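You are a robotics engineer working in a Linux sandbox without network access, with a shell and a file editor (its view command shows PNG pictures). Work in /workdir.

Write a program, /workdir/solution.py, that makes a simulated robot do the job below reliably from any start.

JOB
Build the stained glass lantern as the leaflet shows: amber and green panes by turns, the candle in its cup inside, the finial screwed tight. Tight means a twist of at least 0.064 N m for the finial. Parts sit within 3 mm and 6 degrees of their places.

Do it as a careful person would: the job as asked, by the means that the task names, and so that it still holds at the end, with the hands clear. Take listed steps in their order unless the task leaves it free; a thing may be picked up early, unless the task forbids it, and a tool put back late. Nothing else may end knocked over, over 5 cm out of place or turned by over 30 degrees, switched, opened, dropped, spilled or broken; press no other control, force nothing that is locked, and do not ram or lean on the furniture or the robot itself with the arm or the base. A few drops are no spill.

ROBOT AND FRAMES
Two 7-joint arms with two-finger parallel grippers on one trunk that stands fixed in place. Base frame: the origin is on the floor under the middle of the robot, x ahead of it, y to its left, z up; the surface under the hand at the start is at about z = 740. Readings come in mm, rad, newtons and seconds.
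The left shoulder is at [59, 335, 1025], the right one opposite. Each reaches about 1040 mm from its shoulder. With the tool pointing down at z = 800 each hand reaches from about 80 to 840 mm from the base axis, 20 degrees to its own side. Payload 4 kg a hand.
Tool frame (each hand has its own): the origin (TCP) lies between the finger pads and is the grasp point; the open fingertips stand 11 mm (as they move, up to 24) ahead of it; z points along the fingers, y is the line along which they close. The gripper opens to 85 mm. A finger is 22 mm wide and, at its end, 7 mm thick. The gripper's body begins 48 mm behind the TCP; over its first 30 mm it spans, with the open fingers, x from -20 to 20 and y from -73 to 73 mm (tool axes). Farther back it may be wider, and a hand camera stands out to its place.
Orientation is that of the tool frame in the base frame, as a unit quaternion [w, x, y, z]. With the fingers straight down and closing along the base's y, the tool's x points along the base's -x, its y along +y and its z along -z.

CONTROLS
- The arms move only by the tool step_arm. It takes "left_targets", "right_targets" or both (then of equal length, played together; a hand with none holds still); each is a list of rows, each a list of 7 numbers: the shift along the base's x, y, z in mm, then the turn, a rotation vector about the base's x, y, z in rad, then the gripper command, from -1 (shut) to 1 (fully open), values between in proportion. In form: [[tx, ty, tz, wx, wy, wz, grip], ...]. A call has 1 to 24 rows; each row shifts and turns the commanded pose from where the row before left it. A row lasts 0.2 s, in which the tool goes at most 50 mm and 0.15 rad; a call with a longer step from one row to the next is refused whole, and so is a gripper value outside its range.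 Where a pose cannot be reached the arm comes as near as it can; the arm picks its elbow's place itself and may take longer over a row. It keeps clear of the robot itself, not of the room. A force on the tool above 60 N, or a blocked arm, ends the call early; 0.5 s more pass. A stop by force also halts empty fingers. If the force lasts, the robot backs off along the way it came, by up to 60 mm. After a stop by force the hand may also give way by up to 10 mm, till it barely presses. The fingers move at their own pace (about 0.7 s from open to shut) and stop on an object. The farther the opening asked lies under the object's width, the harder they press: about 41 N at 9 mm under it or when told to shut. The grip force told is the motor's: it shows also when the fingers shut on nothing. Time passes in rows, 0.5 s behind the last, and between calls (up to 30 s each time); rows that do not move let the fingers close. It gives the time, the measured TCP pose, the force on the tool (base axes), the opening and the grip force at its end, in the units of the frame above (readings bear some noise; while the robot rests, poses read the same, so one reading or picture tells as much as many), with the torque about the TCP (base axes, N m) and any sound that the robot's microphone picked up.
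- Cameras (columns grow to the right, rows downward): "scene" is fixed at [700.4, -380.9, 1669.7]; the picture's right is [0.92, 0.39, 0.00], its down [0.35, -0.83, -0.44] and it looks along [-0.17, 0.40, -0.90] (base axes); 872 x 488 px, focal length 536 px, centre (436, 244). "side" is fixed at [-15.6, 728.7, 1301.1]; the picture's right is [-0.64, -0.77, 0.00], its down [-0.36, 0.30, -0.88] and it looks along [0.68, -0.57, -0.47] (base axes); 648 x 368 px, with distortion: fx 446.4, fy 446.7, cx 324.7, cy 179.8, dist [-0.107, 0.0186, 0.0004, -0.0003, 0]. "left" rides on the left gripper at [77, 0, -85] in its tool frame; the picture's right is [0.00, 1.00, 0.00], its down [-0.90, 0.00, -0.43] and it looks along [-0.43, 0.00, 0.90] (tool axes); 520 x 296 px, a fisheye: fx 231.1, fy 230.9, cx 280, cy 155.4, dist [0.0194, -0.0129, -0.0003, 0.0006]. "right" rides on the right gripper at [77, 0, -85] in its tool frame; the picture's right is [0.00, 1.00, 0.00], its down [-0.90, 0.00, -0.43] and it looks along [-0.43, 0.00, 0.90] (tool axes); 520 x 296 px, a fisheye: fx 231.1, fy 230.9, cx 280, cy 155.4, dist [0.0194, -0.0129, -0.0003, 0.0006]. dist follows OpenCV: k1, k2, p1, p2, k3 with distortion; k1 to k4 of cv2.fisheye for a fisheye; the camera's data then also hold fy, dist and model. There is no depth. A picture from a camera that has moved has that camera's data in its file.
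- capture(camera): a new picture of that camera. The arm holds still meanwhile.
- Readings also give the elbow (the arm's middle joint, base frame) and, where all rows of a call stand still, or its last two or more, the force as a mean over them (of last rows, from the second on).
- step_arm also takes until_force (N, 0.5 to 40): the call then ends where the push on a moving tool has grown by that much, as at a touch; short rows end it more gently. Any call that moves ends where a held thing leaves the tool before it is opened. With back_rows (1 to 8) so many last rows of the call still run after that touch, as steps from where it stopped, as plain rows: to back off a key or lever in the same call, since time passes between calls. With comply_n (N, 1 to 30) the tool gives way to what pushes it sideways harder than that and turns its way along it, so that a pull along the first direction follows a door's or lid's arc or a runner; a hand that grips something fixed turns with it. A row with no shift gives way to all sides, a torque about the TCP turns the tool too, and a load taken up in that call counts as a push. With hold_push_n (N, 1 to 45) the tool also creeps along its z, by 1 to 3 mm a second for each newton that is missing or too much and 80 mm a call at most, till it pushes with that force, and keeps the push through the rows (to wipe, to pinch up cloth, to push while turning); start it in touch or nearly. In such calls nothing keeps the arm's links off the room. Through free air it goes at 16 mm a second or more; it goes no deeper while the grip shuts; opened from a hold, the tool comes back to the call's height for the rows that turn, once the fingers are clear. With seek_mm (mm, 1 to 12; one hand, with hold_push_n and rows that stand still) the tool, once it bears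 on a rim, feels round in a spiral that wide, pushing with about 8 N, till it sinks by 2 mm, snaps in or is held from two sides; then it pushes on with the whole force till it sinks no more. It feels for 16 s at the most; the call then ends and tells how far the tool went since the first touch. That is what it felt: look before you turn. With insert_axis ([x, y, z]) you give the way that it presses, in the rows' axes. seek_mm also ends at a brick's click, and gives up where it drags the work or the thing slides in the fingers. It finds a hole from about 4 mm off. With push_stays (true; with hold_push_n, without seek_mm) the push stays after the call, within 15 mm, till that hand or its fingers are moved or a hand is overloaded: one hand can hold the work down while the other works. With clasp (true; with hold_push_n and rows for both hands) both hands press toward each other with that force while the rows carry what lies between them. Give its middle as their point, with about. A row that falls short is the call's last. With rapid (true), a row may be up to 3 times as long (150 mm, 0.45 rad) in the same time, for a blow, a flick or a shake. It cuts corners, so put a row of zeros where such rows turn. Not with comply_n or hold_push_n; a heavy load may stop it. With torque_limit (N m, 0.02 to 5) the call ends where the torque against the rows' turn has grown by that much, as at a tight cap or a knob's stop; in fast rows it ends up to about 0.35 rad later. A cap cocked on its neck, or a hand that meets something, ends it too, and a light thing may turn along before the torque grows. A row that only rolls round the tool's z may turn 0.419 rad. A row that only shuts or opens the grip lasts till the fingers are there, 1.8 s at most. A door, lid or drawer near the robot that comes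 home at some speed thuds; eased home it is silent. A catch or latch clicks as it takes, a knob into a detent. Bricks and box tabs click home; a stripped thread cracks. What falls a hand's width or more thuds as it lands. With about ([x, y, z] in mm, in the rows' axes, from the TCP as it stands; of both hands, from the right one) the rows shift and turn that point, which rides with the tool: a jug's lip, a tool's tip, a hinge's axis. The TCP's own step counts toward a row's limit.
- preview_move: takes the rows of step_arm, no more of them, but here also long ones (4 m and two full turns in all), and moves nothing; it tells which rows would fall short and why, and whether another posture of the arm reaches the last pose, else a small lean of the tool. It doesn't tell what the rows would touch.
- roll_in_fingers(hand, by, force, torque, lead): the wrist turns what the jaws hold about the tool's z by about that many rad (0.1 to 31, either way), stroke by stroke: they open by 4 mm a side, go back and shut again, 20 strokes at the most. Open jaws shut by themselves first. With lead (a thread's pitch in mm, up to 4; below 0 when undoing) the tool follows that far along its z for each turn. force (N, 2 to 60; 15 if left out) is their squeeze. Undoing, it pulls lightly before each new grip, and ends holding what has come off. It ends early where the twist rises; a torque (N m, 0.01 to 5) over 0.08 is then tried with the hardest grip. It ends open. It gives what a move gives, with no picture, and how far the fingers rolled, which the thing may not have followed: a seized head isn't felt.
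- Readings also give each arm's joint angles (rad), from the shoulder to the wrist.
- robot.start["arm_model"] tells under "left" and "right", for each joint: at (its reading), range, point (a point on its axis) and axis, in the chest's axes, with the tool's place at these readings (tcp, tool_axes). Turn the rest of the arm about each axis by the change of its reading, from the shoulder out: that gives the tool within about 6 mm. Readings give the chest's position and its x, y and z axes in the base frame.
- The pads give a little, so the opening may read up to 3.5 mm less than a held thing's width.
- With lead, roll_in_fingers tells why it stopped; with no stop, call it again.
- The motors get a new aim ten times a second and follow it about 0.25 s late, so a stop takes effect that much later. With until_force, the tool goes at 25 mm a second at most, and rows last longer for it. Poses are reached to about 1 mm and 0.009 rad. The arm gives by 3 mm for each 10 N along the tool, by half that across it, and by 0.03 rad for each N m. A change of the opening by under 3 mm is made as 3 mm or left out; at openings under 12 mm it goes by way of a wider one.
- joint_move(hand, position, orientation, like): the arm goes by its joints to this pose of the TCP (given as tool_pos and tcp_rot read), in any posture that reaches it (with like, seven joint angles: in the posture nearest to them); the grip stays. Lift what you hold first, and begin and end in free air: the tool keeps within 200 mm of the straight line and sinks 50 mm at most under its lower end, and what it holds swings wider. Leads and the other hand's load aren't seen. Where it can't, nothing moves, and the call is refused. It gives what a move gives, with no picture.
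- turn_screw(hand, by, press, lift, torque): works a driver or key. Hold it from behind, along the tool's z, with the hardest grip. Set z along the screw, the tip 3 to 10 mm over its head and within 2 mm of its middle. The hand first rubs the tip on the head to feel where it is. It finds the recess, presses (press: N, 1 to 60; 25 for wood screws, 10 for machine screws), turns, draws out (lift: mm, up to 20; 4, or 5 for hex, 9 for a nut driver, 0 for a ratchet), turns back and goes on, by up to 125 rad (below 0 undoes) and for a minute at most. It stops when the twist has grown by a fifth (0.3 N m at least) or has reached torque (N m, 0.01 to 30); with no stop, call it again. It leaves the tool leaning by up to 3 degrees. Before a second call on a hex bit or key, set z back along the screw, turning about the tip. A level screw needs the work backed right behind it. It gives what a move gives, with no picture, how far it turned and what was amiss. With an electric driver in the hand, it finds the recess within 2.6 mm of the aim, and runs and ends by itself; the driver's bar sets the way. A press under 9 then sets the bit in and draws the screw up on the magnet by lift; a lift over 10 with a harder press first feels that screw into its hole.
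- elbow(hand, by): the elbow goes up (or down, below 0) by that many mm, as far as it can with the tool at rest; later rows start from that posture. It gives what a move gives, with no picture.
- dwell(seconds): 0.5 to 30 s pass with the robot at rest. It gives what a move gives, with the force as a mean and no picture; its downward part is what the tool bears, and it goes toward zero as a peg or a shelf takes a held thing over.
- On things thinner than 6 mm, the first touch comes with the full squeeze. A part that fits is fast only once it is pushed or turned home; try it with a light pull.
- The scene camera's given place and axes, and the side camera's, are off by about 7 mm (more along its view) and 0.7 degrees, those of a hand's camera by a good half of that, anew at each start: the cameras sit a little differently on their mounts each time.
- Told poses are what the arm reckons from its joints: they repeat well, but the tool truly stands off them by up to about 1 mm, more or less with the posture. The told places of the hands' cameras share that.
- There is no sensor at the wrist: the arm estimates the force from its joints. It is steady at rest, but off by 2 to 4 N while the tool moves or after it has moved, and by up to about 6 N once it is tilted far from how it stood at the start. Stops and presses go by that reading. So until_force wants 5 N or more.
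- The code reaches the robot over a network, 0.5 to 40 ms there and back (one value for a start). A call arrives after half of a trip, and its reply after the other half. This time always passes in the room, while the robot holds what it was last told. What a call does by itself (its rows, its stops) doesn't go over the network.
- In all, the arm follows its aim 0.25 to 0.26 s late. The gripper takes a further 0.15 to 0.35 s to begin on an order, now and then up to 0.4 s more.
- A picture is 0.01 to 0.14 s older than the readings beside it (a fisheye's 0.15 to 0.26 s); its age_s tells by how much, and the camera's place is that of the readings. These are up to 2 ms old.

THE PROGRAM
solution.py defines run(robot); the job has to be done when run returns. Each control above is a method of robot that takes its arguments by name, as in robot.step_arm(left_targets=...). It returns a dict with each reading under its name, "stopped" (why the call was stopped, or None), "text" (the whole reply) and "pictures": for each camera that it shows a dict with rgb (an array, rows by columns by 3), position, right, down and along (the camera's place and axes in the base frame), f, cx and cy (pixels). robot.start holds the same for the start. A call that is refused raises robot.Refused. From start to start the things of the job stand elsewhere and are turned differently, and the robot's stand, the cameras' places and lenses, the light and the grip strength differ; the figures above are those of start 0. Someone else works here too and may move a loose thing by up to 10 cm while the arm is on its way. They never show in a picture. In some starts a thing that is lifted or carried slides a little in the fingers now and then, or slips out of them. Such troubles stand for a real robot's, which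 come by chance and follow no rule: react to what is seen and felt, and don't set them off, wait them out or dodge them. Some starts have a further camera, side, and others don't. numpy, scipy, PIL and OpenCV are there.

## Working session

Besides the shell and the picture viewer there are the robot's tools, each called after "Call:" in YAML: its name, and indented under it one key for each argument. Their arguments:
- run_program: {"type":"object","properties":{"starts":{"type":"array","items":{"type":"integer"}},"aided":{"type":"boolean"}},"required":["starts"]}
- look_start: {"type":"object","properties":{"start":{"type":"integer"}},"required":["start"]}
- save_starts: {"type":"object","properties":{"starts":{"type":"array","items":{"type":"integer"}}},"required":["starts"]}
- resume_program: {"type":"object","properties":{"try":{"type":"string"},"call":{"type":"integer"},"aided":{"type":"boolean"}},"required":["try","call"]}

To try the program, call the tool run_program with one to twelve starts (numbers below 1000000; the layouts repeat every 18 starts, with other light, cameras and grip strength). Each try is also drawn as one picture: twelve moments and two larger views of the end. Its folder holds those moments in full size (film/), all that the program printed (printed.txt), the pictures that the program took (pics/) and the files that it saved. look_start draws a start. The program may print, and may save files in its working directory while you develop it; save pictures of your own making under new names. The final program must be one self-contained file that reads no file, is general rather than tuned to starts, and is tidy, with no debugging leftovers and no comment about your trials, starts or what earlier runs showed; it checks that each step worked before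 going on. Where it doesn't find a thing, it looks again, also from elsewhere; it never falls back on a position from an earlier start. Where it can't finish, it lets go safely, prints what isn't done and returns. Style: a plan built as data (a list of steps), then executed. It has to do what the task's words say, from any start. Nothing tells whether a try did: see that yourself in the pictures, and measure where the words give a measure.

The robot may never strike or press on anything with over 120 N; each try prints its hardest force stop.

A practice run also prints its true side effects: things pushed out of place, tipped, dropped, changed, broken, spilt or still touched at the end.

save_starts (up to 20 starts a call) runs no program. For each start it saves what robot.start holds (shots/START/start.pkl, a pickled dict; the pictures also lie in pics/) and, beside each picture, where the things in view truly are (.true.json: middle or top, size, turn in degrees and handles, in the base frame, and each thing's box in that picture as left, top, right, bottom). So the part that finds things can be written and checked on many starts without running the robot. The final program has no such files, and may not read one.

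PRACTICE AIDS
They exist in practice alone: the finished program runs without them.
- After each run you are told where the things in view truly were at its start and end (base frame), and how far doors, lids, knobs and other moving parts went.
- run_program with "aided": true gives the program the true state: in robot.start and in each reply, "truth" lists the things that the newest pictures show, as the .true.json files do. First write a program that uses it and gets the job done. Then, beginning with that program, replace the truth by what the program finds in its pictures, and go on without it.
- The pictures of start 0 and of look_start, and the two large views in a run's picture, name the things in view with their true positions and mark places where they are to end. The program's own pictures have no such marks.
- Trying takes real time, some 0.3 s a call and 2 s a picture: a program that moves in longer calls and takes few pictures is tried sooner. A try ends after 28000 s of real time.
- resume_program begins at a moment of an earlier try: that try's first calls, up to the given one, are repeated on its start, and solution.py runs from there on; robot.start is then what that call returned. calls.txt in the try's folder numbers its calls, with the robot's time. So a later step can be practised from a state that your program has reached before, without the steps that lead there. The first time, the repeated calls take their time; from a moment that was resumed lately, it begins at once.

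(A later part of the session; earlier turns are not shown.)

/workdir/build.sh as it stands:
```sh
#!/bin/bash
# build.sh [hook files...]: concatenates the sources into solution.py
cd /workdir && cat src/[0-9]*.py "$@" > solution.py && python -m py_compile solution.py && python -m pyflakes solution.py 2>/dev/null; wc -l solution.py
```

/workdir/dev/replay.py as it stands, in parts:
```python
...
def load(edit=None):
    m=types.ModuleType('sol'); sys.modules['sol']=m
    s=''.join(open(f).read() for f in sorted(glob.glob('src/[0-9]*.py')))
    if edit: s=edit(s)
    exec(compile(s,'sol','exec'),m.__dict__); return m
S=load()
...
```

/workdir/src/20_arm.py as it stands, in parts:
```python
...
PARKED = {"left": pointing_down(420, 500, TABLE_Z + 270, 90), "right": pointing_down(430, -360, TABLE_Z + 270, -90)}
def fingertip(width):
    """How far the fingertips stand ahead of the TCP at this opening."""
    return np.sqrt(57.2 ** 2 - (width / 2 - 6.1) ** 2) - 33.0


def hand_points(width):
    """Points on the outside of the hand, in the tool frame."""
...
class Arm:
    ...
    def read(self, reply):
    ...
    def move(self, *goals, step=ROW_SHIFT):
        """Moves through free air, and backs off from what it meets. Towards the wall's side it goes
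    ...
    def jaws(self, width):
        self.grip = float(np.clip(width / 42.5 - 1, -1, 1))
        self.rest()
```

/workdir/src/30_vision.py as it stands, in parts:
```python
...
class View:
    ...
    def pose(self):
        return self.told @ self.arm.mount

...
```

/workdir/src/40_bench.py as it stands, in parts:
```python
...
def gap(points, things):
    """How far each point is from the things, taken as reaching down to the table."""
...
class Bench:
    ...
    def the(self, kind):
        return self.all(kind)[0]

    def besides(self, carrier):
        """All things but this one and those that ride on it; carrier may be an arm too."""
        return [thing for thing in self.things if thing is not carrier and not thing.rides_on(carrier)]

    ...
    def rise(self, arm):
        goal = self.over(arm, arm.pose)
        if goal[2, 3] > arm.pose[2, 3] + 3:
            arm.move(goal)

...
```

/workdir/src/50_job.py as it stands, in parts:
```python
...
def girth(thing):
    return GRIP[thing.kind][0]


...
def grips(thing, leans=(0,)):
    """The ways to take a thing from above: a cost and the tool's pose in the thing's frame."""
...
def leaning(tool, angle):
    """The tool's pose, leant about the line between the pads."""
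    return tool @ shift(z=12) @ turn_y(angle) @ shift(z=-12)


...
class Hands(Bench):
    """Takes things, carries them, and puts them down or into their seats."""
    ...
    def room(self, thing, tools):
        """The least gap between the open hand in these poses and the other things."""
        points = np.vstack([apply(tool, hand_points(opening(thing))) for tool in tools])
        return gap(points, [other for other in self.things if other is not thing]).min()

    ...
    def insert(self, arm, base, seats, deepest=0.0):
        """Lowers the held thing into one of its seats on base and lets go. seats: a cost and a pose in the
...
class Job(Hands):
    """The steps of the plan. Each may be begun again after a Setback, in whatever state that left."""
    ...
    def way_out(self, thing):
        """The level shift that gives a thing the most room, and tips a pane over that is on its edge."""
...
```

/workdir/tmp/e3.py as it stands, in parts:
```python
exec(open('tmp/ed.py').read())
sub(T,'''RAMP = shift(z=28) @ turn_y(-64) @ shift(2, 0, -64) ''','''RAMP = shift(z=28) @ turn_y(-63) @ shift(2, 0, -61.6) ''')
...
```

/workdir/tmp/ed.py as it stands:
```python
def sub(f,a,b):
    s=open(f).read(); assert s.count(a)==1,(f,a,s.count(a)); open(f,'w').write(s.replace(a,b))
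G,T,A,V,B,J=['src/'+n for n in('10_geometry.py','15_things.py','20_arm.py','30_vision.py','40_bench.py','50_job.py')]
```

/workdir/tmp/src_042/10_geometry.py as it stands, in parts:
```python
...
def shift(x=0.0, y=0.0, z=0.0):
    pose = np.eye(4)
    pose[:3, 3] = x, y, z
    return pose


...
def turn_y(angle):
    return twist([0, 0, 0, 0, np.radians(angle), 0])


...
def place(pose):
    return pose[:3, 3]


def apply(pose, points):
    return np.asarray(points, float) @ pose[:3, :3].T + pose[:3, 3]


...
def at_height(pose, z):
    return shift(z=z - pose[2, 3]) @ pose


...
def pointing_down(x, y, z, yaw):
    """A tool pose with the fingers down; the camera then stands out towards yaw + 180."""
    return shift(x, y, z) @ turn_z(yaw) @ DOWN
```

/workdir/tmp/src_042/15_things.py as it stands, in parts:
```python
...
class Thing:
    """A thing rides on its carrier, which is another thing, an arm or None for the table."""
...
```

Call:
run_program:
  starts: [3017,3019,3020,3021,3022,3023,3024,3026]
  aided: true

```text
start 3017: the program ran to its end; ended at 406 s after 361 calls; force stops 0; side effects: none; picture: runs/045_start3017/film.png
truly, at the start (base frame, mm): lantern frame middle [696.0, -11.0, 797.0], turned 87.0 degrees; candle cup middle [461.0, -39.0, 752.0], turned -143.0 degrees; lantern candle middle [531.0, -126.0, 761.0], turned -92.0 degrees; amber pane middle [680.0, 307.0, 798.0], turned -125.0 degrees; amber pane middle [719.0, 279.0, 798.0], turned -125.0 degrees; amber pane middle [759.0, 252.0, 798.0], turned -125.0 degrees; green pane middle [636.0, -187.0, 798.0], turned -84.0 degrees; green pane middle [683.0, -182.0, 798.0], turned -84.0 degrees; green pane middle [731.0, -177.0, 798.0], turned -84.0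 degrees; lantern roof middle [746.0, 490.0, 778.0], turned 60.0 degrees; finial middle [635.0, -278.0, 752.0], turned -79.0 degrees; pane rack middle [682.0, -182.0, 754.0], turned -84.0 degrees; pane rack middle [718.0, 280.0, 754.0], turned -125.0 degrees
truly, at the end (base frame, mm): lantern frame middle [514.0, 12.0, 797.0], turned 106.0 degrees; candle cup middle [513.0, 12.0, 786.0], turned 101.0 degrees; lantern candle middle [512.0, 12.0, 799.0], turned 166.0 degrees; amber pane middle [680.0, 307.0, 798.0], turned -125.0 degrees; amber pane middle [719.0, 279.0, 798.0], turned -125.0 degrees; amber pane middle [759.0, 252.0, 798.0], turned -125.0 degrees; green pane middle [636.0, -187.0, 798.0], turned -84.0 degrees; green pane middle [683.0, -182.0, 798.0], turned -84.0 degrees; green pane middle [731.0, -177.0, 798.0], turned -84.0 degrees; lantern roof middle [512.0, 12.0, 885.0], turned -134.0 degrees; finial middle [512.0, 12.0, 940.0], turned 75.0 degrees; pane rack middle [682.0, -182.0, 754.0], turned -84.0 degrees
SET finial {'up': False, 'yaw': 0, 'gap': 12} distance 114.0
[37] pick_only | no hand can get at the finial
[37] pick_only | no hand can get at the finial
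[50] pick_only | the finial was not seen where it was expected
The lantern is built.

start 3019: the program ran to its end; ended at 435 s after 353 calls; force stops 0; side effects: none; picture: runs/045_start3019/film.png
truly, at the start (base frame, mm): lantern frame middle [619.0, 18.0, 797.0], turned -36.0 degrees; candle cup middle [478.0, 190.0, 752.0], turned 25.0 degrees; lantern candle middle [424.0, 31.0, 761.0], turned 81.0 degrees; amber pane middle [619.0, 212.0, 798.0], turned -100.0 degrees; amber pane middle [667.0, 204.0, 798.0], turned -100.0 degrees; amber pane middle [714.0, 196.0, 798.0], turned -100.0 degrees; green pane middle [421.0, -170.0, 798.0], turned -89.0 degrees; green pane middle [469.0, -170.0, 798.0], turned -89.0 degrees; green pane middle [517.0, -169.0, 798.0], turned -89.0 degrees; lantern roof middle [475.0, 405.0, 778.0], turned 156.0 degrees; finial middle [628.0, -222.0, 752.0], turned 148.0 degrees; pane rack middle [468.0, -170.0, 754.0], turned -89.0 degrees; pane rack middle [665.0, 204.0, 754.0], turned -100.0 degrees
truly, at the end (base frame, mm): lantern frame middle [504.0, -20.0, 797.0], turned -41.0 degrees; candle cup middle [503.0, -20.0, 786.0], turned 153.0 degrees; lantern candle middle [502.0, -21.0, 799.0], turned -148.0 degrees; amber pane middle [619.0, 212.0, 798.0], turned -100.0 degrees; amber pane middle [667.0, 204.0, 798.0], turned -100.0 degrees; amber pane middle [714.0, 196.0, 798.0], turned -100.0 degrees; green pane middle [421.0, -170.0, 798.0], turned -89.0 degrees; green pane middle [469.0, -170.0, 798.0], turned -89.0 degrees; green pane middle [517.0, -169.0, 798.0], turned -89.0 degrees; lantern roof middle [503.0, -21.0, 885.0], turned -41.0 degrees; finial middle [503.0, -21.0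, 940.0], turned 128.0 degrees; pane rack middle [468.0, -170.0, 754.0], turned -89.0 degrees
SET finial {'up': True, 'yaw': 90, 'gap': 12} distance 108.0
[42] pick_only | no hand can get at the finial
The lantern is built.

start 3020: the program ran to its end; ended at 423 s after 368 calls; force stops 0; side effects: none; picture: runs/045_start3020/film.png
truly, at the start (base frame, mm): lantern frame middle [623.0, 101.0, 797.0], turned -48.0 degrees; candle cup middle [381.0, 183.0, 752.0], turned 2.0 degrees; lantern candle middle [384.0, 40.0, 761.0], turned -80.0 degrees; amber pane middle [586.0, 309.0, 798.0], turned -93.0 degrees; amber pane middle [634.0, 306.0, 798.0], turned -93.0 degrees; amber pane middle [682.0, 303.0, 798.0], turned -93.0 degrees; green pane middle [459.0, -109.0, 798.0], turned -123.0 degrees; green pane middle [499.0, -135.0, 798.0], turned -123.0 degrees; green pane middle [539.0, -160.0, 798.0], turned -123.0 degrees; lantern roof middle [472.0, 570.0, 778.0], turned -153.0 degrees; finial middle [618.0, -276.0, 752.0], turned 153.0 degrees; pane rack middle [632.0, 306.0, 754.0], turned -93.0 degrees; pane rack middle [498.0, -134.0, 754.0], turned -123.0 degrees; lantern leaflet middle [855.0, 10.0, 873.0], turned -88.0 degrees
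truly, at the end (base frame, mm): lantern frame middle [513.0, 53.0, 797.0], turned -61.0 degrees; candle cup middle [513.0, 54.0, 786.0], turned 99.0 degrees; lantern candle middle [513.0, 54.0, 799.0], turned 15.0 degrees; amber pane middle [586.0, 309.0, 798.0], turned -93.0 degrees; amber pane middle [634.0, 306.0, 798.0], turned -93.0 degrees; amber pane middle [682.0, 303.0, 798.0], turned -93.0 degrees; green pane middle [459.0, -109.0, 798.0], turned -123.0 degrees; green pane middle [499.0, -135.0, 798.0], turned -123.0 degrees; green pane middle [539.0, -160.0, 798.0], turned -123.0 degrees; lantern roof middle [513.0, 53.0, 885.0], turned 59.0 degrees; finial middle [513.0, 53.0, 940.0], turned -125.0 degrees; pane rack middle [498.0, -134.0, 754.0], turned -123.0 degrees; pane rack middle [632.0, 306.0, 754.0], turned -93.0 degrees
SET finial {'up': False, 'yaw': 90, 'gap': 6} distance 100.0
[34] fit_roof | something slipped out of the left hand
[41] pick_only | no hand can get at the finial
[41] pick_only | no hand can get at the finial
The lantern is built.

start 3021: the program ran to its end; ended at 349 s after 304 calls; force stops 0; side effects: none; picture: runs/045_start3021/film.png
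truly, at the start (base frame, mm): lantern frame middle [725.0, 27.0, 797.0], turned 121.0 degrees; candle cup middle [506.0, 107.0, 752.0], turned 111.0 degrees; lantern candle middle [495.0, -67.0, 761.0], turned -121.0 degrees; amber pane middle [619.0, 233.0, 798.0], turned -94.0 degrees; amber pane middle [667.0, 230.0, 798.0], turned -94.0 degrees; amber pane middle [715.0, 227.0, 798.0], turned -94.0 degrees; green pane middle [498.0, -234.0, 798.0], turned -85.0 degrees; green pane middle [546.0, -230.0, 798.0], turned -85.0 degrees; green pane middle [594.0, -225.0, 798.0], turned -85.0 degrees; lantern roof middle [729.0, 369.0, 778.0], turned -177.0 degrees; finial middle [728.0, -248.0, 752.0], turned -22.0 degrees; pane rack middle [544.0, -230.0, 754.0], turned -85.0 degrees; pane rack middle [666.0, 230.0, 754.0], turned -94.0 degrees
truly, at the end (base frame, mm): lantern frame middle [533.0, 33.0, 797.0], turned 105.0 degrees; candle cup middle [533.0, 33.0, 786.0], turned -103.0 degrees; lantern candle middle [532.0, 34.0, 799.0], turned 21.0 degrees; amber pane middle [619.0, 233.0, 798.0], turned -94.0 degrees; amber pane middle [667.0, 230.0, 798.0], turned -94.0 degrees; amber pane middle [715.0, 227.0, 798.0], turned -94.0 degrees; green pane middle [498.0, -234.0, 798.0], turned -85.0 degrees; green pane middle [546.0, -230.0, 798.0], turned -85.0 degrees; green pane middle [594.0, -225.0, 798.0], turned -85.0 degrees; lantern roof middle [533.0, 33.0, 885.0], turned -16.0 degrees; finial middle [460.0, 121.0, 752.0], turned -12.0 degrees; pane rack middle [544.0, -230.0, 754.0], turned -85.0 degrees; pane rack middle [666.0, 230.0, 754.0], turned -94.0 degrees
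[9] fit_round cup 34.0 | the frame was not seen where it was expected
SET finial {'up': False, 'yaw': 135, 'gap': 12} distance 117.0
[42] pick_only | no hand can get at the finial
[42] pick_only | no hand can get at the finial
[42] pick_only | no hand can get at the finial
[45] pick_only | no hand can get at the finial
[45] pick_only | no hand can get at the finial
[45] pick_only | no hand can get at the finial
[45] pick_only | no hand can get at the finial
[47] pick_only | no hand can get at the finial
[47] pick_only | no hand can get at the finial
[47] pick_only | no hand can get at the finial
[47] pick_only | no hand can get at the finial
[48] pick_only | no hand can get at the finial
Not done: pick; take the hands away

start 3022: the program ran to its end; ended at 409 s after 348 calls; force stops 0; side effects: none; picture: runs/045_start3022/film.png
truly, at the start (base frame, mm): lantern frame middle [619.0, 67.0, 797.0], turned 28.0 degrees; candle cup middle [351.0, 71.0, 752.0], turned -124.0 degrees; lantern candle middle [434.0, -29.0, 761.0], turned -161.0 degrees; amber pane middle [458.0, 237.0, 798.0], turned -54.0 degrees; amber pane middle [497.0, 265.0, 798.0], turned -54.0 degrees; amber pane middle [537.0, 293.0, 798.0], turned -54.0 degrees; green pane middle [612.0, -115.0, 798.0], turned -85.0 degrees; green pane middle [660.0, -112.0, 798.0], turned -85.0 degrees; green pane middle [708.0, -108.0, 798.0], turned -85.0 degrees; lantern roof middle [441.0, 500.0, 778.0], turned 30.0 degrees; finial middle [525.0, -265.0, 752.0], turned -163.0 degrees; pane rack middle [496.0, 264.0, 754.0], turned -54.0 degrees; pane rack middle [658.0, -112.0, 754.0], turned -85.0 degrees; lantern leaflet middle [885.0, 184.0, 873.0], turned -89.0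 degrees
truly, at the end (base frame, mm): lantern frame middle [489.0, 2.0, 797.0], turned 22.0 degrees; candle cup middle [489.0, 2.0, 786.0], turned -8.0 degrees; lantern candle middle [489.0, 2.0, 799.0], turned -25.0 degrees; amber pane middle [458.0, 237.0, 798.0], turned -54.0 degrees; amber pane middle [497.0, 265.0, 798.0], turned -54.0 degrees; amber pane middle [537.0, 293.0, 798.0], turned -54.0 degrees; green pane middle [612.0, -115.0, 798.0], turned -85.0 degrees; green pane middle [660.0, -112.0, 798.0], turned -85.0 degrees; green pane middle [708.0, -108.0, 798.0], turned -85.0 degrees; lantern roof middle [488.0, 3.0, 885.0], turned -158.0 degrees; finial middle [488.0, 3.0, 940.0], turned 179.0 degrees; pane rack middle [496.0, 264.0, 754.0], turned -54.0 degrees; pane rack middle [658.0, -112.0, 754.0], turned -85.0 degrees
SET finial {'up': True, 'yaw': 70, 'gap': 6} distance 104.0
[42] pick_only | no hand can get at the finial
The lantern is built.

start 3023: the program ran to its end; ended at 346 s after 304 calls; force stops 0; side effects: none; picture: runs/045_start3023/film.png
truly, at the start (base frame, mm): lantern frame middle [644.0, 65.0, 797.0], turned -162.0 degrees; candle cup middle [434.0, 60.0, 752.0], turned 60.0 degrees; lantern candle middle [493.0, -232.0, 761.0], turned -27.0 degrees; amber pane middle [541.0, 266.0, 798.0], turned -110.0 degrees; amber pane middle [586.0, 250.0, 798.0], turned -110.0 degrees; amber pane middle [631.0, 233.0, 798.0], turned -110.0 degrees; green pane middle [557.0, -138.0, 798.0], turned -74.0 degrees; green pane middle [603.0, -124.0, 798.0], turned -74.0 degrees; green pane middle [649.0, -111.0, 798.0], turned -74.0 degrees; lantern roof middle [538.0, 446.0, 778.0], turned -61.0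 degrees; finial middle [563.0, -240.0, 752.0], turned -49.0 degrees; pane rack middle [601.0, -125.0, 754.0], turned -74.0 degrees; pane rack middle [584.0, 250.0, 754.0], turned -110.0 degrees
truly, at the end (base frame, mm): lantern frame middle [500.0, 28.0, 797.0], turned -164.0 degrees; candle cup middle [499.0, 27.0, 786.0], turned -178.0 degrees; lantern candle middle [499.0, 27.0, 799.0], turned -176.0 degrees; amber pane middle [541.0, 266.0, 798.0], turned -110.0 degrees; amber pane middle [586.0, 250.0, 798.0], turned -110.0 degrees; amber pane middle [631.0, 233.0, 798.0], turned -110.0 degrees; green pane middle [557.0, -138.0, 798.0], turned -74.0 degrees; green pane middle [603.0, -124.0, 798.0], turned -74.0 degrees; green pane middle [649.0, -111.0, 798.0], turned -74.0 degrees; lantern roof middle [501.0, 27.0, 885.0], turned 136.0 degrees; finial middle [399.0, 65.0, 752.0], turned 69.0 degrees; pane rack middle [601.0, -125.0, 754.0], turned -74.0 degrees; pane rack middle [584.0, 250.0, 754.0], turned -110.0 degrees
SET finial {'up': False, 'yaw': 0, 'gap': 6} distance 105.0
[37] pick_only | no hand can get at the finial
[37] pick_only | no hand can get at the finial
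[38] pick_only | no hand can get at the finial
[39] pick_only | no hand can get at the finial
[40] pick_only | no hand can get at the finial
[40] pick_only | no hand can get at the finial
[40] pick_only | no hand can get at the finial
[41] pick_only | no hand can get at the finial
[41] pick_only | no hand can get at the finial
[41] pick_only | no hand can get at the finial
[41] pick_only | no hand can get at the finial
[42] pick_only | no hand can get at the finial
Not done: pick; take the hands away

start 3024: the program ran to its end; ended at 468 s after 401 calls; force stops 0; side effects: none; picture: runs/045_start3024/film.png
truly, at the start (base frame, mm): lantern frame middle [646.0, 88.0, 797.0], turned 85.0 degrees; candle cup middle [494.0, 74.0, 752.0], turned -109.0 degrees; lantern candle middle [682.0, -71.0, 761.0], turned -141.0 degrees; amber pane middle [589.0, 280.0, 798.0], turned -105.0 degrees; amber pane middle [636.0, 267.0, 798.0], turned -105.0 degrees; amber pane middle [682.0, 255.0, 798.0], turned -105.0 degrees; green pane middle [563.0, -201.0, 798.0], turned -117.0 degrees; green pane middle [606.0, -224.0, 798.0], turned -117.0 degrees; green pane middle [648.0, -246.0, 798.0], turned -117.0 degrees; lantern roof middle [519.0, 448.0, 778.0], turned 81.0 degrees; finial middle [725.0, -253.0, 752.0], turned 68.0 degrees; pane rack middle [604.0, -223.0, 754.0], turned -117.0 degrees; pane rack middle [634.0, 268.0, 754.0], turned -105.0 degrees
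truly, at the end (base frame, mm): lantern frame middle [498.0, -14.0, 797.0], turned 61.0 degrees; candle cup middle [497.0, -13.0, 786.0], turned -16.0 degrees; lantern candle middle [497.0, -13.0, 799.0], turned -17.0 degrees; amber pane middle [589.0, 280.0, 798.0], turned -105.0 degrees; amber pane middle [636.0, 267.0, 798.0], turned -105.0 degrees; amber pane middle [682.0, 255.0, 798.0], turned -105.0 degrees; green pane middle [563.0, -201.0, 798.0], turned -117.0 degrees; green pane middle [606.0, -224.0, 798.0], turned -117.0 degrees; green pane middle [648.0, -246.0, 798.0], turned -117.0 degrees; lantern roof middle [498.0, -13.0, 885.0], turned -59.0 degrees; finial middle [498.0, -13.0, 940.0], turned -73.0 degrees; pane rack middle [604.0, -223.0, 754.0], turned -117.0 degrees; pane rack middle [634.0, 268.0, 754.0], turned -105.0 degrees
[34] lay finial | the finial was not seen where it was expected
SET finial {'up': False, 'yaw': 90, 'gap': 6} distance 102.0
[47] pick_only | no hand can get at the finial
[47] pick_only | no hand can get at the finial
The lantern is built.

start 3026: the program ran to its end; ended at 384 s after 323 calls; force stops 0; side effects: none; picture: runs/045_start3026/film.png
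truly, at the start (base frame, mm): lantern frame middle [574.0, -26.0, 797.0], turned 105.0 degrees; candle cup middle [411.0, 65.0, 752.0], turned -12.0 degrees; lantern candle middle [402.0, -46.0, 761.0], turned 102.0 degrees; amber pane middle [518.0, 167.0, 798.0], turned -86.0 degrees; amber pane middle [566.0, 171.0, 798.0], turned -86.0 degrees; amber pane middle [614.0, 174.0, 798.0], turned -86.0 degrees; green pane middle [605.0, -213.0, 798.0], turned -98.0 degrees; green pane middle [653.0, -219.0, 798.0], turned -98.0 degrees; green pane middle [701.0, -226.0, 798.0], turned -98.0 degrees; lantern roof middle [620.0, 385.0, 778.0], turned 158.0 degrees; finial middle [639.0, -335.0, 752.0], turned 97.0 degrees; pane rack middle [564.0, 171.0, 754.0], turned -86.0 degrees; pane rack middle [651.0, -219.0, 754.0], turned -98.0 degrees
truly, at the end (base frame, mm): lantern frame middle [496.0, -27.0, 797.0], turned 108.0 degrees; candle cup middle [495.0, -28.0, 786.0], turned 134.0 degrees; lantern candle middle [495.0, -28.0, 799.0], turned -3.0 degrees; amber pane middle [518.0, 167.0, 798.0], turned -86.0 degrees; amber pane middle [566.0, 171.0, 798.0], turned -86.0 degrees; amber pane middle [614.0, 174.0, 798.0], turned -86.0 degrees; green pane middle [605.0, -213.0, 798.0], turned -98.0 degrees; green pane middle [653.0, -219.0, 798.0], turned -98.0 degrees; green pane middle [701.0, -226.0, 798.0], turned -98.0 degrees; lantern roof middle [495.0, -28.0, 885.0], turned -12.0 degrees; finial middle [495.0, -28.0, 940.0], turned -152.0 degrees; pane rack middle [651.0, -219.0, 754.0], turned -98.0 degrees; pane rack middle [564.0, 171.0, 754.0], turned -86.0 degrees
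SET finial {'up': False, 'yaw': 90, 'gap': 6} distance 93.0
[33] pick_only | no hand can get at the finial
[33] pick_only | no hand can get at the finial
The lantern is built.
```

```bash
cd /workdir; cat > tmp/tight.py <<'E'
import sys; sys.path.insert(0,'dev')
from replay import *
from numpy.linalg import norm
import itertools
for p,i in(('runs/045_start3021',43),('runs/045_start3023',38),('runs/045_start3023',42),('runs/045_start3017',37)):
    L=pickle.load(open(p+'/log.pkl','rb')); e=L[i]
    T=[S.Thing(k,q) for k,q in e['belief']]; f=[t for t in T if t.kind=='finial'][0]
    class Arm(S.Arm):
        def __init__(s,side):
            s.shoulder=np.array([59,335*(1 if side=='left' else -1),1025.]); s.other_hand=S.place(S.PARKED['right' if side=='left' else 'left'])
    job=S.Job.__new__(S.Job); job.things=T; job.arms=[Arm('left'),Arm('right')]
    way=job.way_out(f); others=job.besides(f); fr=job.the('frame')
    print(p,i,'rel',(f.middle-fr.middle)[:2],'axis',f.pose[:3,2],'way',way)
    for cost,g in S.grips(f,(0,-15,15,-30,30,-40,40)):
        tool=f.pose@g; print('  lean',cost*2,'camera z %.2f'%tool[2,0],'room %.1f'%job.room(f,[tool]),'lowest %.1f'%(S.apply(tool,S.hand_points(24.5))[:,2].min()-740))
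    ahead=way/max(norm(way),1); spot=np.append((f.middle-40*ahead)[:2],744); way=way+12*ahead
    print('  sweep',{lean:round(max(S.gap(np.vstack([S.apply(S.pointing_down(*spot,yaw)@S.turn_y(lean)@S.shift(9*np.sign(lean),0,-S.fingertip(0)),S.hand_points(0))+way*part for part in(0,.5,1)]),others).min() for yaw in range(0,360,30)),1) for lean in(0,-30,30,45)})
E
python tmp/tight.py; sed -n '/== pick_only/,$p' runs/045_start3023/notes.txt | head -24 | cut -c1-200
```

```text
runs/045_start3021 43 rel [-76.99  88.54] axis [0.09 1.   0.  ] way [ 0. 60.  0.]
  lean 0.0 camera z -0.00 room -16.5 lowest 1.7
  lean 15.0 camera z -0.26 room -6.0 lowest -0.7
  lean 15.0 camera z 0.26 room -34.5 lowest -0.7
  lean 30.0 camera z -0.50 room 1.7 lowest -2.2
  lean 30.0 camera z 0.50 room -44.7 lowest -2.2
  lean 40.0 camera z 0.64 room -50.2 lowest -2.6
  lean 0.0 camera z -0.00 room -16.5 lowest 1.7
  lean 15.0 camera z -0.26 room -34.5 lowest -0.7
  lean 15.0 camera z 0.26 room -12.9 lowest -0.7
  lean 30.0 camera z -0.50 room -44.7 lowest -2.2
  lean 30.0 camera z 0.50 room -4.0 lowest -2.2
  lean 40.0 camera z 0.64 room 8.9 lowest -2.6
  sweep {0: np.float64(-40.4), -30: np.float64(-2.9), 30: np.float64(-16.8), 45: np.float64(-1.9)}
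runs/045_start3023 38 rel [-99.59  33.98] axis [-0.94  0.34  0.  ] way [0. 0. 0.]
  lean 0.0 camera z -0.00 room -30.6 lowest 1.7
  lean 15.0 camera z -0.26 room -9.6 lowest -0.7
  lean 15.0 camera z 0.26 room -47.0 lowest -0.7
  lean 30.0 camera z -0.50 room 12.4 lowest -2.2
  lean 30.0 camera z 0.50 room -64.9 lowest -2.2
  lean 40.0 camera z 0.64 room -64.7 lowest -2.6
  lean 0.0 camera z -0.00 room -60.9 lowest 1.7
  lean 15.0 camera z -0.26 room -66.2 lowest -0.7
  lean 15.0 camera z 0.26 room -37.7 lowest -0.7
  lean 30.0 camera z -0.50 room -65.6 lowest -2.2
  lean 30.0 camera z 0.50 room -19.6 lowest -2.2
  lean 40.0 camera z 0.64 room 1.2 lowest -2.6
  sweep {0: np.float64(-23.9), -30: np.float64(13.5), 30: np.float64(-13.3), 45: np.float64(14.5)}
runs/045_start3023 42 rel [-100.26   37.62] axis [-0.94  0.33 -0.  ] way [-20.71  77.27   0.  ]
  lean 0.0 camera z -0.00 room -27.8 lowest 1.7
  lean 15.0 camera z -0.26 room -7.8 lowest -0.7
  lean 15.0 camera z 0.26 room -45.6 lowest -0.7
  lean 30.0 camera z -0.50 room 14.4 lowest -2.2
  lean 30.0 camera z 0.50 room -64.9 lowest -2.2
  lean 40.0 camera z 0.64 room -66.0 lowest -2.6
  lean 0.0 camera z 0.00 room -60.9 lowest 1.7
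  lean 15.0 camera z -0.26 room -64.8 lowest -0.7
  lean 15.0 camera z 0.26 room -37.7 lowest -0.7
  lean 30.0 camera z -0.50 room -67.0 lowest -2.2
  lean 30.0 camera z 0.50 room -17.8 lowest -2.2
  lean 40.0 camera z 0.64 room 3.1 lowest -2.6
  sweep {0: np.float64(-42.4), -30: np.float64(-2.7), 30: np.float64(-16.0), 45: np.float64(-2.0)}
runs/045_start3017 37 rel [-113.38   -3.04] axis [ 1. -0.  0.] way [-49.5  49.5   0. ]
  lean 0.0 camera z -0.00 room -54.4 lowest 1.7
  lean 15.0 camera z -0.26 room -68.2 lowest -0.7
  lean 15.0 camera z 0.26 room -31.9 lowest -0.7
  lean 30.0 camera z -0.50 room -64.4 lowest -2.2
  lean 30.0 camera z 0.50 room -8.8 lowest -2.2
  lean 40.0 camera z 0.64 room 9.8 lowest -2.6
  lean 0.0 camera z -0.00 room -17.3 lowest 1.7
  lean 15.0 camera z -0.26 room -0.8 lowest -0.7
  lean 15.0 camera z 0.26 room -40.4 lowest -0.7
  lean 30.0 camera z -0.50 room 21.7 lowest -2.2
  lean 30.0 camera z 0.50 room -64.4 lowest -2.2
  lean 40.0 camera z 0.64 room -65.8 lowest -2.6
  sweep {0: np.float64(-34.2), -30: np.float64(-1.0), 30: np.float64(-17.8), 45: np.float64(0.1)}
== pick_only t 292.6
SETBACK no hand can get at the finial
== recover t 292.6
== pick_only t 294.4
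SETBACK no hand can get at the finial
== recover t 294.4
== pick_only t 296.0
[38] t=309 call=253 left views_of<find<draw_out<bring_out w=85.3 [395.1, 61.8, 974.4]
   fit finial on_table OK [0.96, 0.7, 0.58, 0.72, 0.96, 0.35] moved [1.8, 2.4, -0.0] err [0.1, 0.5, 0.1] tilt 87/90.0
SETBACK no hand can get at the finial
== recover t 309.4
== put_down t 311.3
== pick_only t 311.3
[39] t=312 call=264 left views_of<find<bring_out<pick w=85.3 [395.1, 61.7, 974.4]
   fit finial on_table OK [0.96, 0.52, 0.66, 0.98, 0.69, 0.38] moved [0.2, 0.1, 0.0] err [0.2, 0.5, 0.1] tilt 87/90.0
SETBACK no hand can get at the finial
== recover t 312.0
== pick_only t 313.7
[40] t=327 call=276 left views_of<find<draw_out<bring_out w=85.3 [397.5, 65.0, 974.9]
   fit finial on_table OK [0.97, 0.66, 0.43, 0.67, 0.97, 0.41] moved [-2.7, 1.4, 0.0] err [0.5, 0.6, 0.1] tilt 89/90.0
SETBACK no hand can get at the finial
== recover t 326.8
== pick_only t 328.7
SETBACK no hand can get at the finial
```

```bash
cd /workdir; python - <<'E'
exec(open('tmp/ed.py').read())
sub(J,'''    """The tool's pose, leant about the line between the pads."""
    return tool @ shift(z=12) @ turn_y(angle) @ shift(z=-12)
''','''    """The tool's pose, leant about the line between the pads, and drawn back if the fingertips would dip much."""
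    return tool @ shift(z=12) @ turn_y(angle) @ shift(z=-12 - max(abs(angle) - 15, 0) / 6)
''')
E
sed -i "s/MODE.update(.*/MODE.update(up=random.random() < 0.15, yaw=random.choice((0, 30, 135)), gap=random.choice((4, 10)))/" dev/near.py
cat > dev/lose.py <<'E'

# ---- dev: cup or candle let fall early, noticed only over the frame
import random
_insert2 = Hands.insert
def insert2(job, arm, base, seats, deepest=0.0):
    thing = arm.held
    if thing.kind in ('cup', 'candle') and not hasattr(thing, 'gone'):
        thing.gone = 1
        arm.move(at_height(arm.pose, arm.pose[2, 3] - 60)); arm.jaws(60); arm.jaws(girth(thing) - 12); job.rise(arm)
        print('LOSE', thing.kind)
    return _insert2(job, arm, base, seats, deepest)
Hands.insert = insert2
E
./build.sh dev/hook.py dev/near.py dev/lose.py;  awk 'length>120{print FILENAME": "FNR}' src/*.py
```

```text
1804 solution.py
```

Call:
run_program:
  starts: [3017,3021,3023,3027,3028]
  aided: true

```text
start 3017: the program ran to its end; ended at 506 s after 427 calls; force stops 0; side effects: none; picture: runs/046_start3017/film.png
truly, at the start (base frame, mm): lantern frame middle [696.0, -11.0, 797.0], turned 87.0 degrees; candle cup middle [461.0, -39.0, 752.0], turned -143.0 degrees; lantern candle middle [531.0, -126.0, 761.0], turned -92.0 degrees; amber pane middle [680.0, 307.0, 798.0], turned -125.0 degrees; amber pane middle [719.0, 279.0, 798.0], turned -125.0 degrees; amber pane middle [759.0, 252.0, 798.0], turned -125.0 degrees; green pane middle [636.0, -187.0, 798.0], turned -84.0 degrees; green pane middle [683.0, -182.0, 798.0], turned -84.0 degrees; green pane middle [731.0, -177.0, 798.0], turned -84.0 degrees; lantern roof middle [746.0, 490.0, 778.0], turned 60.0 degrees;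 finial middle [635.0, -278.0, 752.0], turned -79.0 degrees; pane rack middle [682.0, -182.0, 754.0], turned -84.0 degrees; pane rack middle [718.0, 280.0, 754.0], turned -125.0 degrees
truly, at the end (base frame, mm): lantern frame middle [534.0, 16.0, 797.0], turned 104.0 degrees; candle cup middle [534.0, 15.0, 786.0], turned 89.0 degrees; lantern candle middle [533.0, 15.0, 799.0], turned 156.0 degrees; amber pane middle [680.0, 307.0, 798.0], turned -125.0 degrees; amber pane middle [719.0, 279.0, 798.0], turned -125.0 degrees; amber pane middle [759.0, 252.0, 798.0], turned -125.0 degrees; green pane middle [636.0, -187.0, 798.0], turned -84.0 degrees; green pane middle [683.0, -182.0, 798.0], turned -84.0 degrees; green pane middle [731.0, -177.0, 798.0], turned -84.0 degrees; lantern roof middle [533.0, 15.0, 885.0], turned -136.0 degrees; finial middle [533.0, 15.0, 940.0], turned 145.0 degrees; pane rack middle [682.0, -182.0, 754.0], turned -84.0 degrees
[9] fit_round cup 34.0 | the frame was not seen where it was expected
LOSE cup
[16] fit_round cup 34.0 | the cup slipped out
LOSE candle
[26] fit_round candle 37.0 | the candle slipped out
SET finial {'up': False, 'yaw': 0, 'gap': 4} distance 138.0
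The lantern is built.

start 3021: the program ran to its end; ended at 602 s after 516 calls; force stops 0; side effects: none; picture: runs/046_start3021/film.png
truly, at the start (base frame, mm): lantern frame middle [725.0, 27.0, 797.0], turned 121.0 degrees; candle cup middle [506.0, 107.0, 752.0], turned 111.0 degrees; lantern candle middle [495.0, -67.0, 761.0], turned -121.0 degrees; amber pane middle [619.0, 233.0, 798.0], turned -94.0 degrees; amber pane middle [667.0, 230.0, 798.0], turned -94.0 degrees; amber pane middle [715.0, 227.0, 798.0], turned -94.0 degrees; green pane middle [498.0, -234.0, 798.0], turned -85.0 degrees; green pane middle [546.0, -230.0, 798.0], turned -85.0 degrees; green pane middle [594.0, -225.0, 798.0], turned -85.0 degrees; lantern roof middle [729.0, 369.0, 778.0], turned -177.0 degrees; finial middle [728.0, -248.0, 752.0], turned -22.0 degrees; pane rack middle [544.0, -230.0, 754.0], turned -85.0 degrees; pane rack middle [666.0, 230.0, 754.0], turned -94.0 degrees
truly, at the end (base frame, mm): lantern frame middle [557.0, -2.0, 797.0], turned 129.0 degrees; candle cup middle [556.0, -2.0, 786.0], turned -147.0 degrees; lantern candle middle [557.0, -2.0, 799.0], turned -14.0 degrees; amber pane middle [619.0, 233.0, 798.0], turned -94.0 degrees; amber pane middle [667.0, 230.0, 798.0], turned -94.0 degrees; amber pane middle [715.0, 227.0, 798.0], turned -94.0 degrees; green pane middle [498.0, -234.0, 798.0], turned -85.0 degrees; green pane middle [546.0, -230.0, 798.0], turned -85.0 degrees; green pane middle [594.0, -225.0, 798.0], turned -85.0 degrees; lantern roof middle [558.0, -2.0, 885.0], turned -51.0 degrees; finial middle [558.0, -2.0, 940.0], turned -81.0 degrees; pane rack middle [544.0, -230.0, 754.0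], turned -85.0 degrees; pane rack middle [666.0, 230.0, 754.0], turned -94.0 degrees
LOSE cup
[15] fit_round cup 34.0 | the cup slipped out
[22] fit_round cup 34.0 | the cup is not seen down in its seat
[30] fit_round candle 37.0 | the candle was not seen where it was expected
LOSE candle
[34] fit_round candle 37.0 | the candle slipped out
SET finial {'up': False, 'yaw': 0, 'gap': 4} distance 158.0
[72] pick_only | something slipped out of the left hand
The lantern is built.

start 3023: the program ran to its end; ended at 480 s after 426 calls; force stops 0; side effects: none; picture: runs/046_start3023/film.png
truly, at the start (base frame, mm): lantern frame middle [644.0, 65.0, 797.0], turned -162.0 degrees; candle cup middle [434.0, 60.0, 752.0], turned 60.0 degrees; lantern candle middle [493.0, -232.0, 761.0], turned -27.0 degrees; amber pane middle [541.0, 266.0, 798.0], turned -110.0 degrees; amber pane middle [586.0, 250.0, 798.0], turned -110.0 degrees; amber pane middle [631.0, 233.0, 798.0], turned -110.0 degrees; green pane middle [557.0, -138.0, 798.0], turned -74.0 degrees; green pane middle [603.0, -124.0, 798.0], turned -74.0 degrees; green pane middle [649.0, -111.0, 798.0], turned -74.0 degrees; lantern roof middle [538.0, 446.0, 778.0], turned -61.0 degrees; finial middle [563.0, -240.0, 752.0], turned -49.0 degrees; pane rack middle [601.0, -125.0, 754.0], turned -74.0 degrees; pane rack middle [584.0, 250.0, 754.0], turned -110.0 degrees
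truly, at the end (base frame, mm): lantern frame middle [525.0, 47.0, 797.0], turned -171.0 degrees; candle cup middle [430.0, 62.0, 752.0], turned 65.0 degrees; lantern candle middle [523.0, 48.0, 795.0], turned -115.0 degrees; amber pane middle [541.0, 266.0, 798.0], turned -110.0 degrees; amber pane middle [586.0, 250.0, 798.0], turned -110.0 degrees; amber pane middle [631.0, 233.0, 798.0], turned -110.0 degrees; green pane middle [557.0, -138.0, 798.0], turned -74.0 degrees; green pane middle [603.0, -124.0, 798.0], turned -74.0 degrees; green pane middle [649.0, -111.0, 798.0], turned -74.0 degrees; lantern roof middle [526.0, 48.0, 885.0], turned 129.0 degrees; finial middle [526.0, 48.0, 940.0], turned -25.0 degrees; pane rack middle [601.0, -125.0, 754.0], turned -74.0 degrees; pane rack middle [584.0, 250.0, 754.0], turned -110.0 degrees
LOSE cup
[11] fit_round cup 34.0 | the cup slipped out
[20] fit_round candle 37.0 | the candle was not seen where it was expected
LOSE candle
[24] fit_round candle 37.0 | the candle slipped out
[37] lay finial | something is under the finial
[38] lay finial | something is under the finial
SET finial {'up': False, 'yaw': 0, 'gap': 10} distance 118.0
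[48] pick_only | no hand can get at the finial
The lantern is built.

start 3027: the program ran to its end; ended at 533 s after 454 calls; force stops 0; side effects: none; picture: runs/046_start3027/film.png
truly, at the start (base frame, mm): lantern frame middle [669.0, 61.0, 797.0], turned 148.0 degrees; candle cup middle [424.0, 29.0, 752.0], turned -128.0 degrees; lantern candle middle [511.0, -150.0, 761.0], turned 168.0 degrees; amber pane middle [512.0, 246.0, 798.0], turned -63.0 degrees; amber pane middle [555.0, 269.0, 798.0], turned -63.0 degrees; amber pane middle [597.0, 291.0, 798.0], turned -63.0 degrees; green pane middle [644.0, -232.0, 798.0], turned -113.0 degrees; green pane middle [688.0, -251.0, 798.0], turned -113.0 degrees; green pane middle [732.0, -270.0, 798.0], turned -113.0 degrees; lantern roof middle [625.0, 485.0, 778.0], turned -19.0 degrees; finial middle [596.0, -449.0, 752.0], turned 150.0 degrees; pane rack middle [553.0, 268.0, 754.0], turned -63.0 degrees; pane rack middle [687.0, -251.0, 754.0], turned -113.0 degrees
truly, at the end (base frame, mm): lantern frame middle [540.0, -52.0, 797.0], turned 141.0 degrees; candle cup middle [540.0, -53.0, 786.0], turned -3.0 degrees; lantern candle middle [540.0, -53.0, 799.0], turned -77.0 degrees; amber pane middle [512.0, 246.0, 798.0], turned -63.0 degrees; amber pane middle [555.0, 269.0, 798.0], turned -63.0 degrees; amber pane middle [597.0, 291.0, 798.0], turned -63.0 degrees; green pane middle [644.0, -232.0, 798.0], turned -113.0 degrees; green pane middle [688.0, -251.0, 798.0], turned -113.0 degrees; green pane middle [732.0, -270.0, 798.0], turned -113.0 degrees; lantern roof middle [540.0, -53.0, 885.0], turned -159.0 degrees; finial middle [540.0, -53.0, 940.0], turned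 -170.0 degrees; pane rack middle [553.0, 268.0, 754.0], turned -63.0 degrees; pane rack middle [687.0, -251.0, 754.0], turned -113.0 degrees
LOSE cup
[11] fit_round cup 34.0 | the cup slipped out
[27] fit_round cup 34.0 | the cup is not seen down in its seat
LOSE candle
[36] fit_round candle 37.0 | the candle slipped out
SET finial {'up': False, 'yaw': 135, 'gap': 4} distance 111.0
[58] pick_only | no hand can get at the finial
[58] pick_only | no hand can get at the finial
The lantern is built.

start 3028: the program ran to its end; ended at 405 s after 353 calls; force stops 0; side effects: none; picture: runs/046_start3028/film.png
truly, at the start (base frame, mm): lantern frame middle [604.0, 61.0, 797.0], turned 105.0 degrees; candle cup middle [420.0, 265.0, 752.0], turned -128.0 degrees; lantern candle middle [416.0, 123.0, 761.0], turned -51.0 degrees; amber pane middle [608.0, 382.0, 798.0], turned -116.0 degrees; amber pane middle [651.0, 361.0, 798.0], turned -116.0 degrees; amber pane middle [694.0, 340.0, 798.0], turned -116.0 degrees; green pane middle [477.0, -117.0, 798.0], turned -77.0 degrees; green pane middle [524.0, -106.0, 798.0], turned -77.0 degrees; green pane middle [570.0, -95.0, 798.0], turned -77.0 degrees; lantern roof middle [629.0, 555.0, 778.0], turned -79.0 degrees; finial middle [341.0, -203.0, 752.0], turned 147.0 degrees; pane rack middle [522.0, -107.0, 754.0], turned -77.0 degrees; pane rack middle [650.0, 362.0, 754.0], turned -116.0 degrees; lantern leaflet middle [868.0, 98.0, 873.0], turned -95.0 degrees
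truly, at the end (base frame, mm): lantern frame middle [475.0, 68.0, 797.0], turned 106.0 degrees; candle cup middle [421.0, 261.0, 752.0], turned -127.0 degrees; lantern candle middle [472.0, 67.0, 795.0], turned 96.0 degrees; amber pane middle [608.0, 382.0, 798.0], turned -116.0 degrees; amber pane middle [651.0, 361.0, 798.0], turned -116.0 degrees; amber pane middle [694.0, 340.0, 798.0], turned -116.0 degrees; green pane middle [477.0, -117.0, 798.0], turned -77.0 degrees; green pane middle [524.0, -106.0, 798.0], turned -77.0 degrees; green pane middle [570.0, -95.0, 798.0], turned -77.0 degrees; lantern roof middle [476.0, 68.0, 885.0], turned 106.0 degrees; finial middle [476.0, 68.0, 940.0], turned -93.0 degrees; pane rack middle [522.0, -107.0, 754.0], turned -77.0 degrees; pane rack middle [650.0, 362.0, 754.0], turned -116.0 degrees
LOSE cup
[11] fit_round cup 34.0 | the cup slipped out
LOSE candle
[18] fit_round candle 37.0 | the candle slipped out
SET finial {'up': False, 'yaw': 30, 'gap': 4} distance 104.0
[40] pick_only | no hand can get at the finial
[43] pick_only | something slipped out of the left hand
The lantern is built.
```

```bash
cd /workdir; for s in 3023 3028 3027; do echo $s; sed -n '/SETBACK the cup slipped out/,/== fit_round candle/p' runs/046_start$s/notes.txt | cut -c1-170 | head -44; done
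```

```text
3023
SETBACK the cup slipped out
== recover t 79.3
[12] t=83 call=66 left views_of<find<track_down<recover w=56.9 [643.5, 65.7, 941.3]
   fit frame on_table FAIL [0.0] moved [0.0, 0.0, 0.0] err [0.3, 0.2, 0.5] tilt 0/0.0
   fit cup in_seat FAIL [0.0, 0.0, 0.0] moved [0.0, 0.0, 0.0] err [210.3, 5.2, 34.0] tilt 0/0.0
   fit cup on_table FAIL [0.37] moved [0.0, 0.0, 0.0] err [0.3, 2.1, -0.0] tilt 0/0.0
   fit cup on_table FAIL [] moved [0.0, 0.0, 0.0] err [209.4, 5.8, 0.0] tilt 0/0.0
[13] t=87 call=69 left look_from<look_at<views_of<find w=56.9 [572.1, 16.5, 1000.3]
   fit frame on_table OK [0.92] moved [-0.4, -0.1, -0.0] err [-0.1, 0.1, 0.5] tilt 0/0.0
   fit cup in_seat OK [0.52, 0.52, 0.54] moved [-0.9, 0.5, -6.9] err [209.0, 5.6, 27.1] tilt 0/0.1
== fit_round cup 34.0 t 88.6
[14] t=89 call=72 left views_of<confirm<fit_round w=56.9 [572.1, 16.5, 1000.3]
   fit frame on_table OK [0.93] moved [0.1, -0.1, -0.0] err [0.0, 0.1, 0.5] tilt 0/0.0
   fit cup in_seat OK [0.51, 0.51, 0.52] moved [-0.7, 0.2, -6.9] err [209.3, 5.2, 27.1] tilt 0/0.0
== fit_round candle 37.0 t 89.3
3028
SETBACK the cup slipped out
== recover t 76.4
[12] t=80 call=63 left views_of<find<track_down<recover w=56.2 [602.6, 59.8, 941.1]
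   fit frame on_table FAIL [0.0] moved [0.0, 0.0, 0.0] err [-0.8, -0.3, 0.5] tilt 0/0.0
   fit cup in_seat FAIL [0.0, 0.0, 0.0] moved [0.0, 0.0, 0.0] err [182.2, -200.3, 34.0] tilt 0/0.0
   fit cup on_table FAIL [0.0] moved [0.0, 0.0, 0.0] err [0.0, 3.7, 0.0] tilt 0/0.0
   fit cup on_table FAIL [] moved [0.0, 0.0, 0.0] err [182.0, -200.9, 0.0] tilt 0/0.0
[13] t=85 call=66 left look_from<look_at<views_of<find w=56.2 [531.5, 12.9, 1000.4]
   fit frame on_table OK [0.95] moved [0.3, -0.5, -0.0] err [-0.5, -0.8, 0.5] tilt 0/0.0
   fit cup in_seat OK [0.5, 0.5, 0.5] moved [-0.2, -0.4, -7.3] err [182.2, -201.2, 26.7] tilt 0/0.0
== fit_round cup 34.0 t 86.0
[14] t=87 call=69 left views_of<confirm<fit_round w=56.2 [531.5, 12.9, 1000.4]
   fit frame on_table OK [0.94] moved [0.1, 0.0, -0.0] err [-0.5, -0.7, 0.5] tilt 0/0.0
   fit cup in_seat OK [0.5, 0.5, 0.5] moved [-0.2, -0.5, -7.4] err [182.3, -201.2, 26.6] tilt 0/0.0
== fit_round candle 37.0 t 86.8
3027
SETBACK the cup slipped out
== recover t 75.5
[12] t=79 call=63 left views_of<find<track_down<recover w=56.1 [669.1, 58.6, 939.9]
   fit frame on_table FAIL [0.0] moved [0.0, 0.0, 0.0] err [1.2, -0.6, 0.5] tilt 0/0.0
   fit cup in_seat FAIL [0.0, 0.0, 0.0] moved [0.0, 0.0, 0.0] err [239.2, 66.4, 34.0] tilt 0/0.0
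   fit cup on_table FAIL [0.09] moved [0.0, 0.0, 0.0] err [-6.8, 33.9, -0.0] tilt 0/0.0
   fit cup on_table FAIL [] moved [0.0, 0.0, 0.0] err [238.5, 65.1, 0.0] tilt 0/0.0
[13] t=84 call=66 left look_from<look_at<views_of<find w=56.1 [592.8, 13.9, 999.7]
   fit frame on_table OK [0.86] moved [-0.1, 0.4, 0.0] err [1.1, -0.2, 0.5] tilt 0/0.0
   fit cup in_seat OK [0.48, 0.5, 0.49] moved [-1.2, -0.1, -6.6] err [237.9, 66.7, 27.4] tilt 0/0.0
== fit_round cup 34.0 t 84.6
[14] t=85 call=69 left views_of<confirm<fit_round w=56.1 [592.8, 13.8, 999.7]
   fit frame on_table OK [0.87] moved [-0.0, -0.1, 0.0] err [1.1, -0.3, 0.5] tilt 0/0.0
   fit cup in_seat OK [0.48, 0.5, 0.49] moved [-0.9, 0.3, -8.1] err [238.2, 67.0, 25.9] tilt 0/0.0
[15] t=87 call=72 left look_from<look_at<views_of<confirm w=56.1 [601.8, 30.5, 919.6]
   fit frame on_table OK [0.85] moved [0.2, -0.0, 0.0] err [1.3, -0.3, 0.5] tilt 0/0.0
   fit cup in_seat OK [0.63, 0.09, 0.09] moved [-1.2, 0.9, -9.6] err [238.1, 67.6, 24.4] tilt 0/0.1
[16] t=91 call=75 left look_from<look_at<views_of<confirm w=56.1 [627.9, 80.4, 920.1]
   fit frame on_table OK [0.86] moved [0.0, 0.3, -0.0] err [1.3, 0.0, 0.5] tilt 0/0.0
   fit cup in_seat OK [0.75, 0.88, 0.92] moved [3.8, -1.8, 15.0] err [243.1, 65.2, 49.0] tilt 0/0.2
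[17] t=96 call=78 left look_from<look_at<views_of<confirm w=56.1 [646.7, 130.3, 920.0]
   fit frame on_table OK [0.87] moved [-0.2, 0.2, 0.0] err [1.1, 0.2, 0.5] tilt 0/0.0
   fit cup in_seat OK [0.63, 0.63, 0.1] moved [-0.8, 0.3, -9.2] err [238.2, 67.6, 24.8] tilt 0/0.1
[18] t=96 call=80 left views_of<find<track_down<confirm w=56.1 [646.7, 130.3, 920.0]
   fit frame on_table OK [0.87] moved [-0.0, 0.1, 0.0] err [1.1, 0.3, 0.5] tilt 0/0.0
   fit cup in_seat OK [0.61, 0.58, 0.09] moved [-0.8, 0.3, -9.0] err [238.2, 67.6, 25.0] tilt 0/0.1
   fit cup on_table FAIL [] moved [0.0, 0.0, 0.0] err [239.1, 67.2, 0.0] tilt 0/0.0
[19] t=104 call=84 left look_from<look_at<views_of<find w=56.1 [590.0, 9.0, 1000.7]
   fit frame on_table OK [0.85] moved [0.2, -0.3, -0.0] err [1.2, 0.0, 0.5] tilt 0/0.0
   fit cup in_seat OK [0.88, 0.86, 0.15] moved [-1.1, 1.1, -8.1] err [238.1, 68.1, 25.9] tilt 0/0.1
   fit cup on_table FAIL [] moved [0.0, 0.0, 0.0] err [239.1, 67.2, 0.0] tilt 0/0.0
[20] t=108 call=87 left look_from<look_at<views_of<find w=56.1 [627.9, 80.3, 1000.6]
   fit frame on_table OK [0.85] moved [-0.0, -0.0, 0.0] err [1.2, 0.0, 0.5] tilt 0/0.0
   fit cup in_seat OK [0.88, 0.85, 0.15] moved [-1.1, 1.1, -8.1] err [238.1, 68.1, 25.9] tilt 0/0.1
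   fit cup on_table FAIL [] moved [0.0, 0.0, 0.0] err [239.1, 67.2, 0.0] tilt 0/0.0
[21] t=112 call=90 left look_from<look_at<views_of<find w=56.1 [656.2, 155.7, 1000.5]
   fit frame on_table OK [0.87] moved [-0.1, -0.0, 0.0] err [1.1, -0.0, 0.5] tilt 0/0.0
   fit cup in_seat OK [0.88, 0.87, 0.86] moved [-1.4, 1.3, -8.0] err [237.7, 68.3, 26.0] tilt 0/0.1
   fit cup on_table FAIL [] moved [0.0, 0.0, 0.0] err [239.1, 67.2, 0.0] tilt 0/0.0
[22] t=119 call=94 left look_from<look_at<find<track_down w=56.1 [496.4, 138.1, 910.3]
   fit frame on_table OK [0.87] moved [-0.0, -0.0, 0.0] err [1.1, -0.0, 0.5] tilt 0/0.0
   fit cup in_seat OK [0.88, 0.87, 0.87] moved [-1.4, 1.3, -8.1] err [237.7, 68.3, 25.9] tilt 0/0.1
   fit cup on_table FAIL [] moved [0.0, 0.0, 0.0] err [239.1, 67.2, 0.0] tilt 0/0.0
[23] t=124 call=97 left look_from<look_at<find<track_down w=56.1 [674.9, 245.6, 910.4]
```

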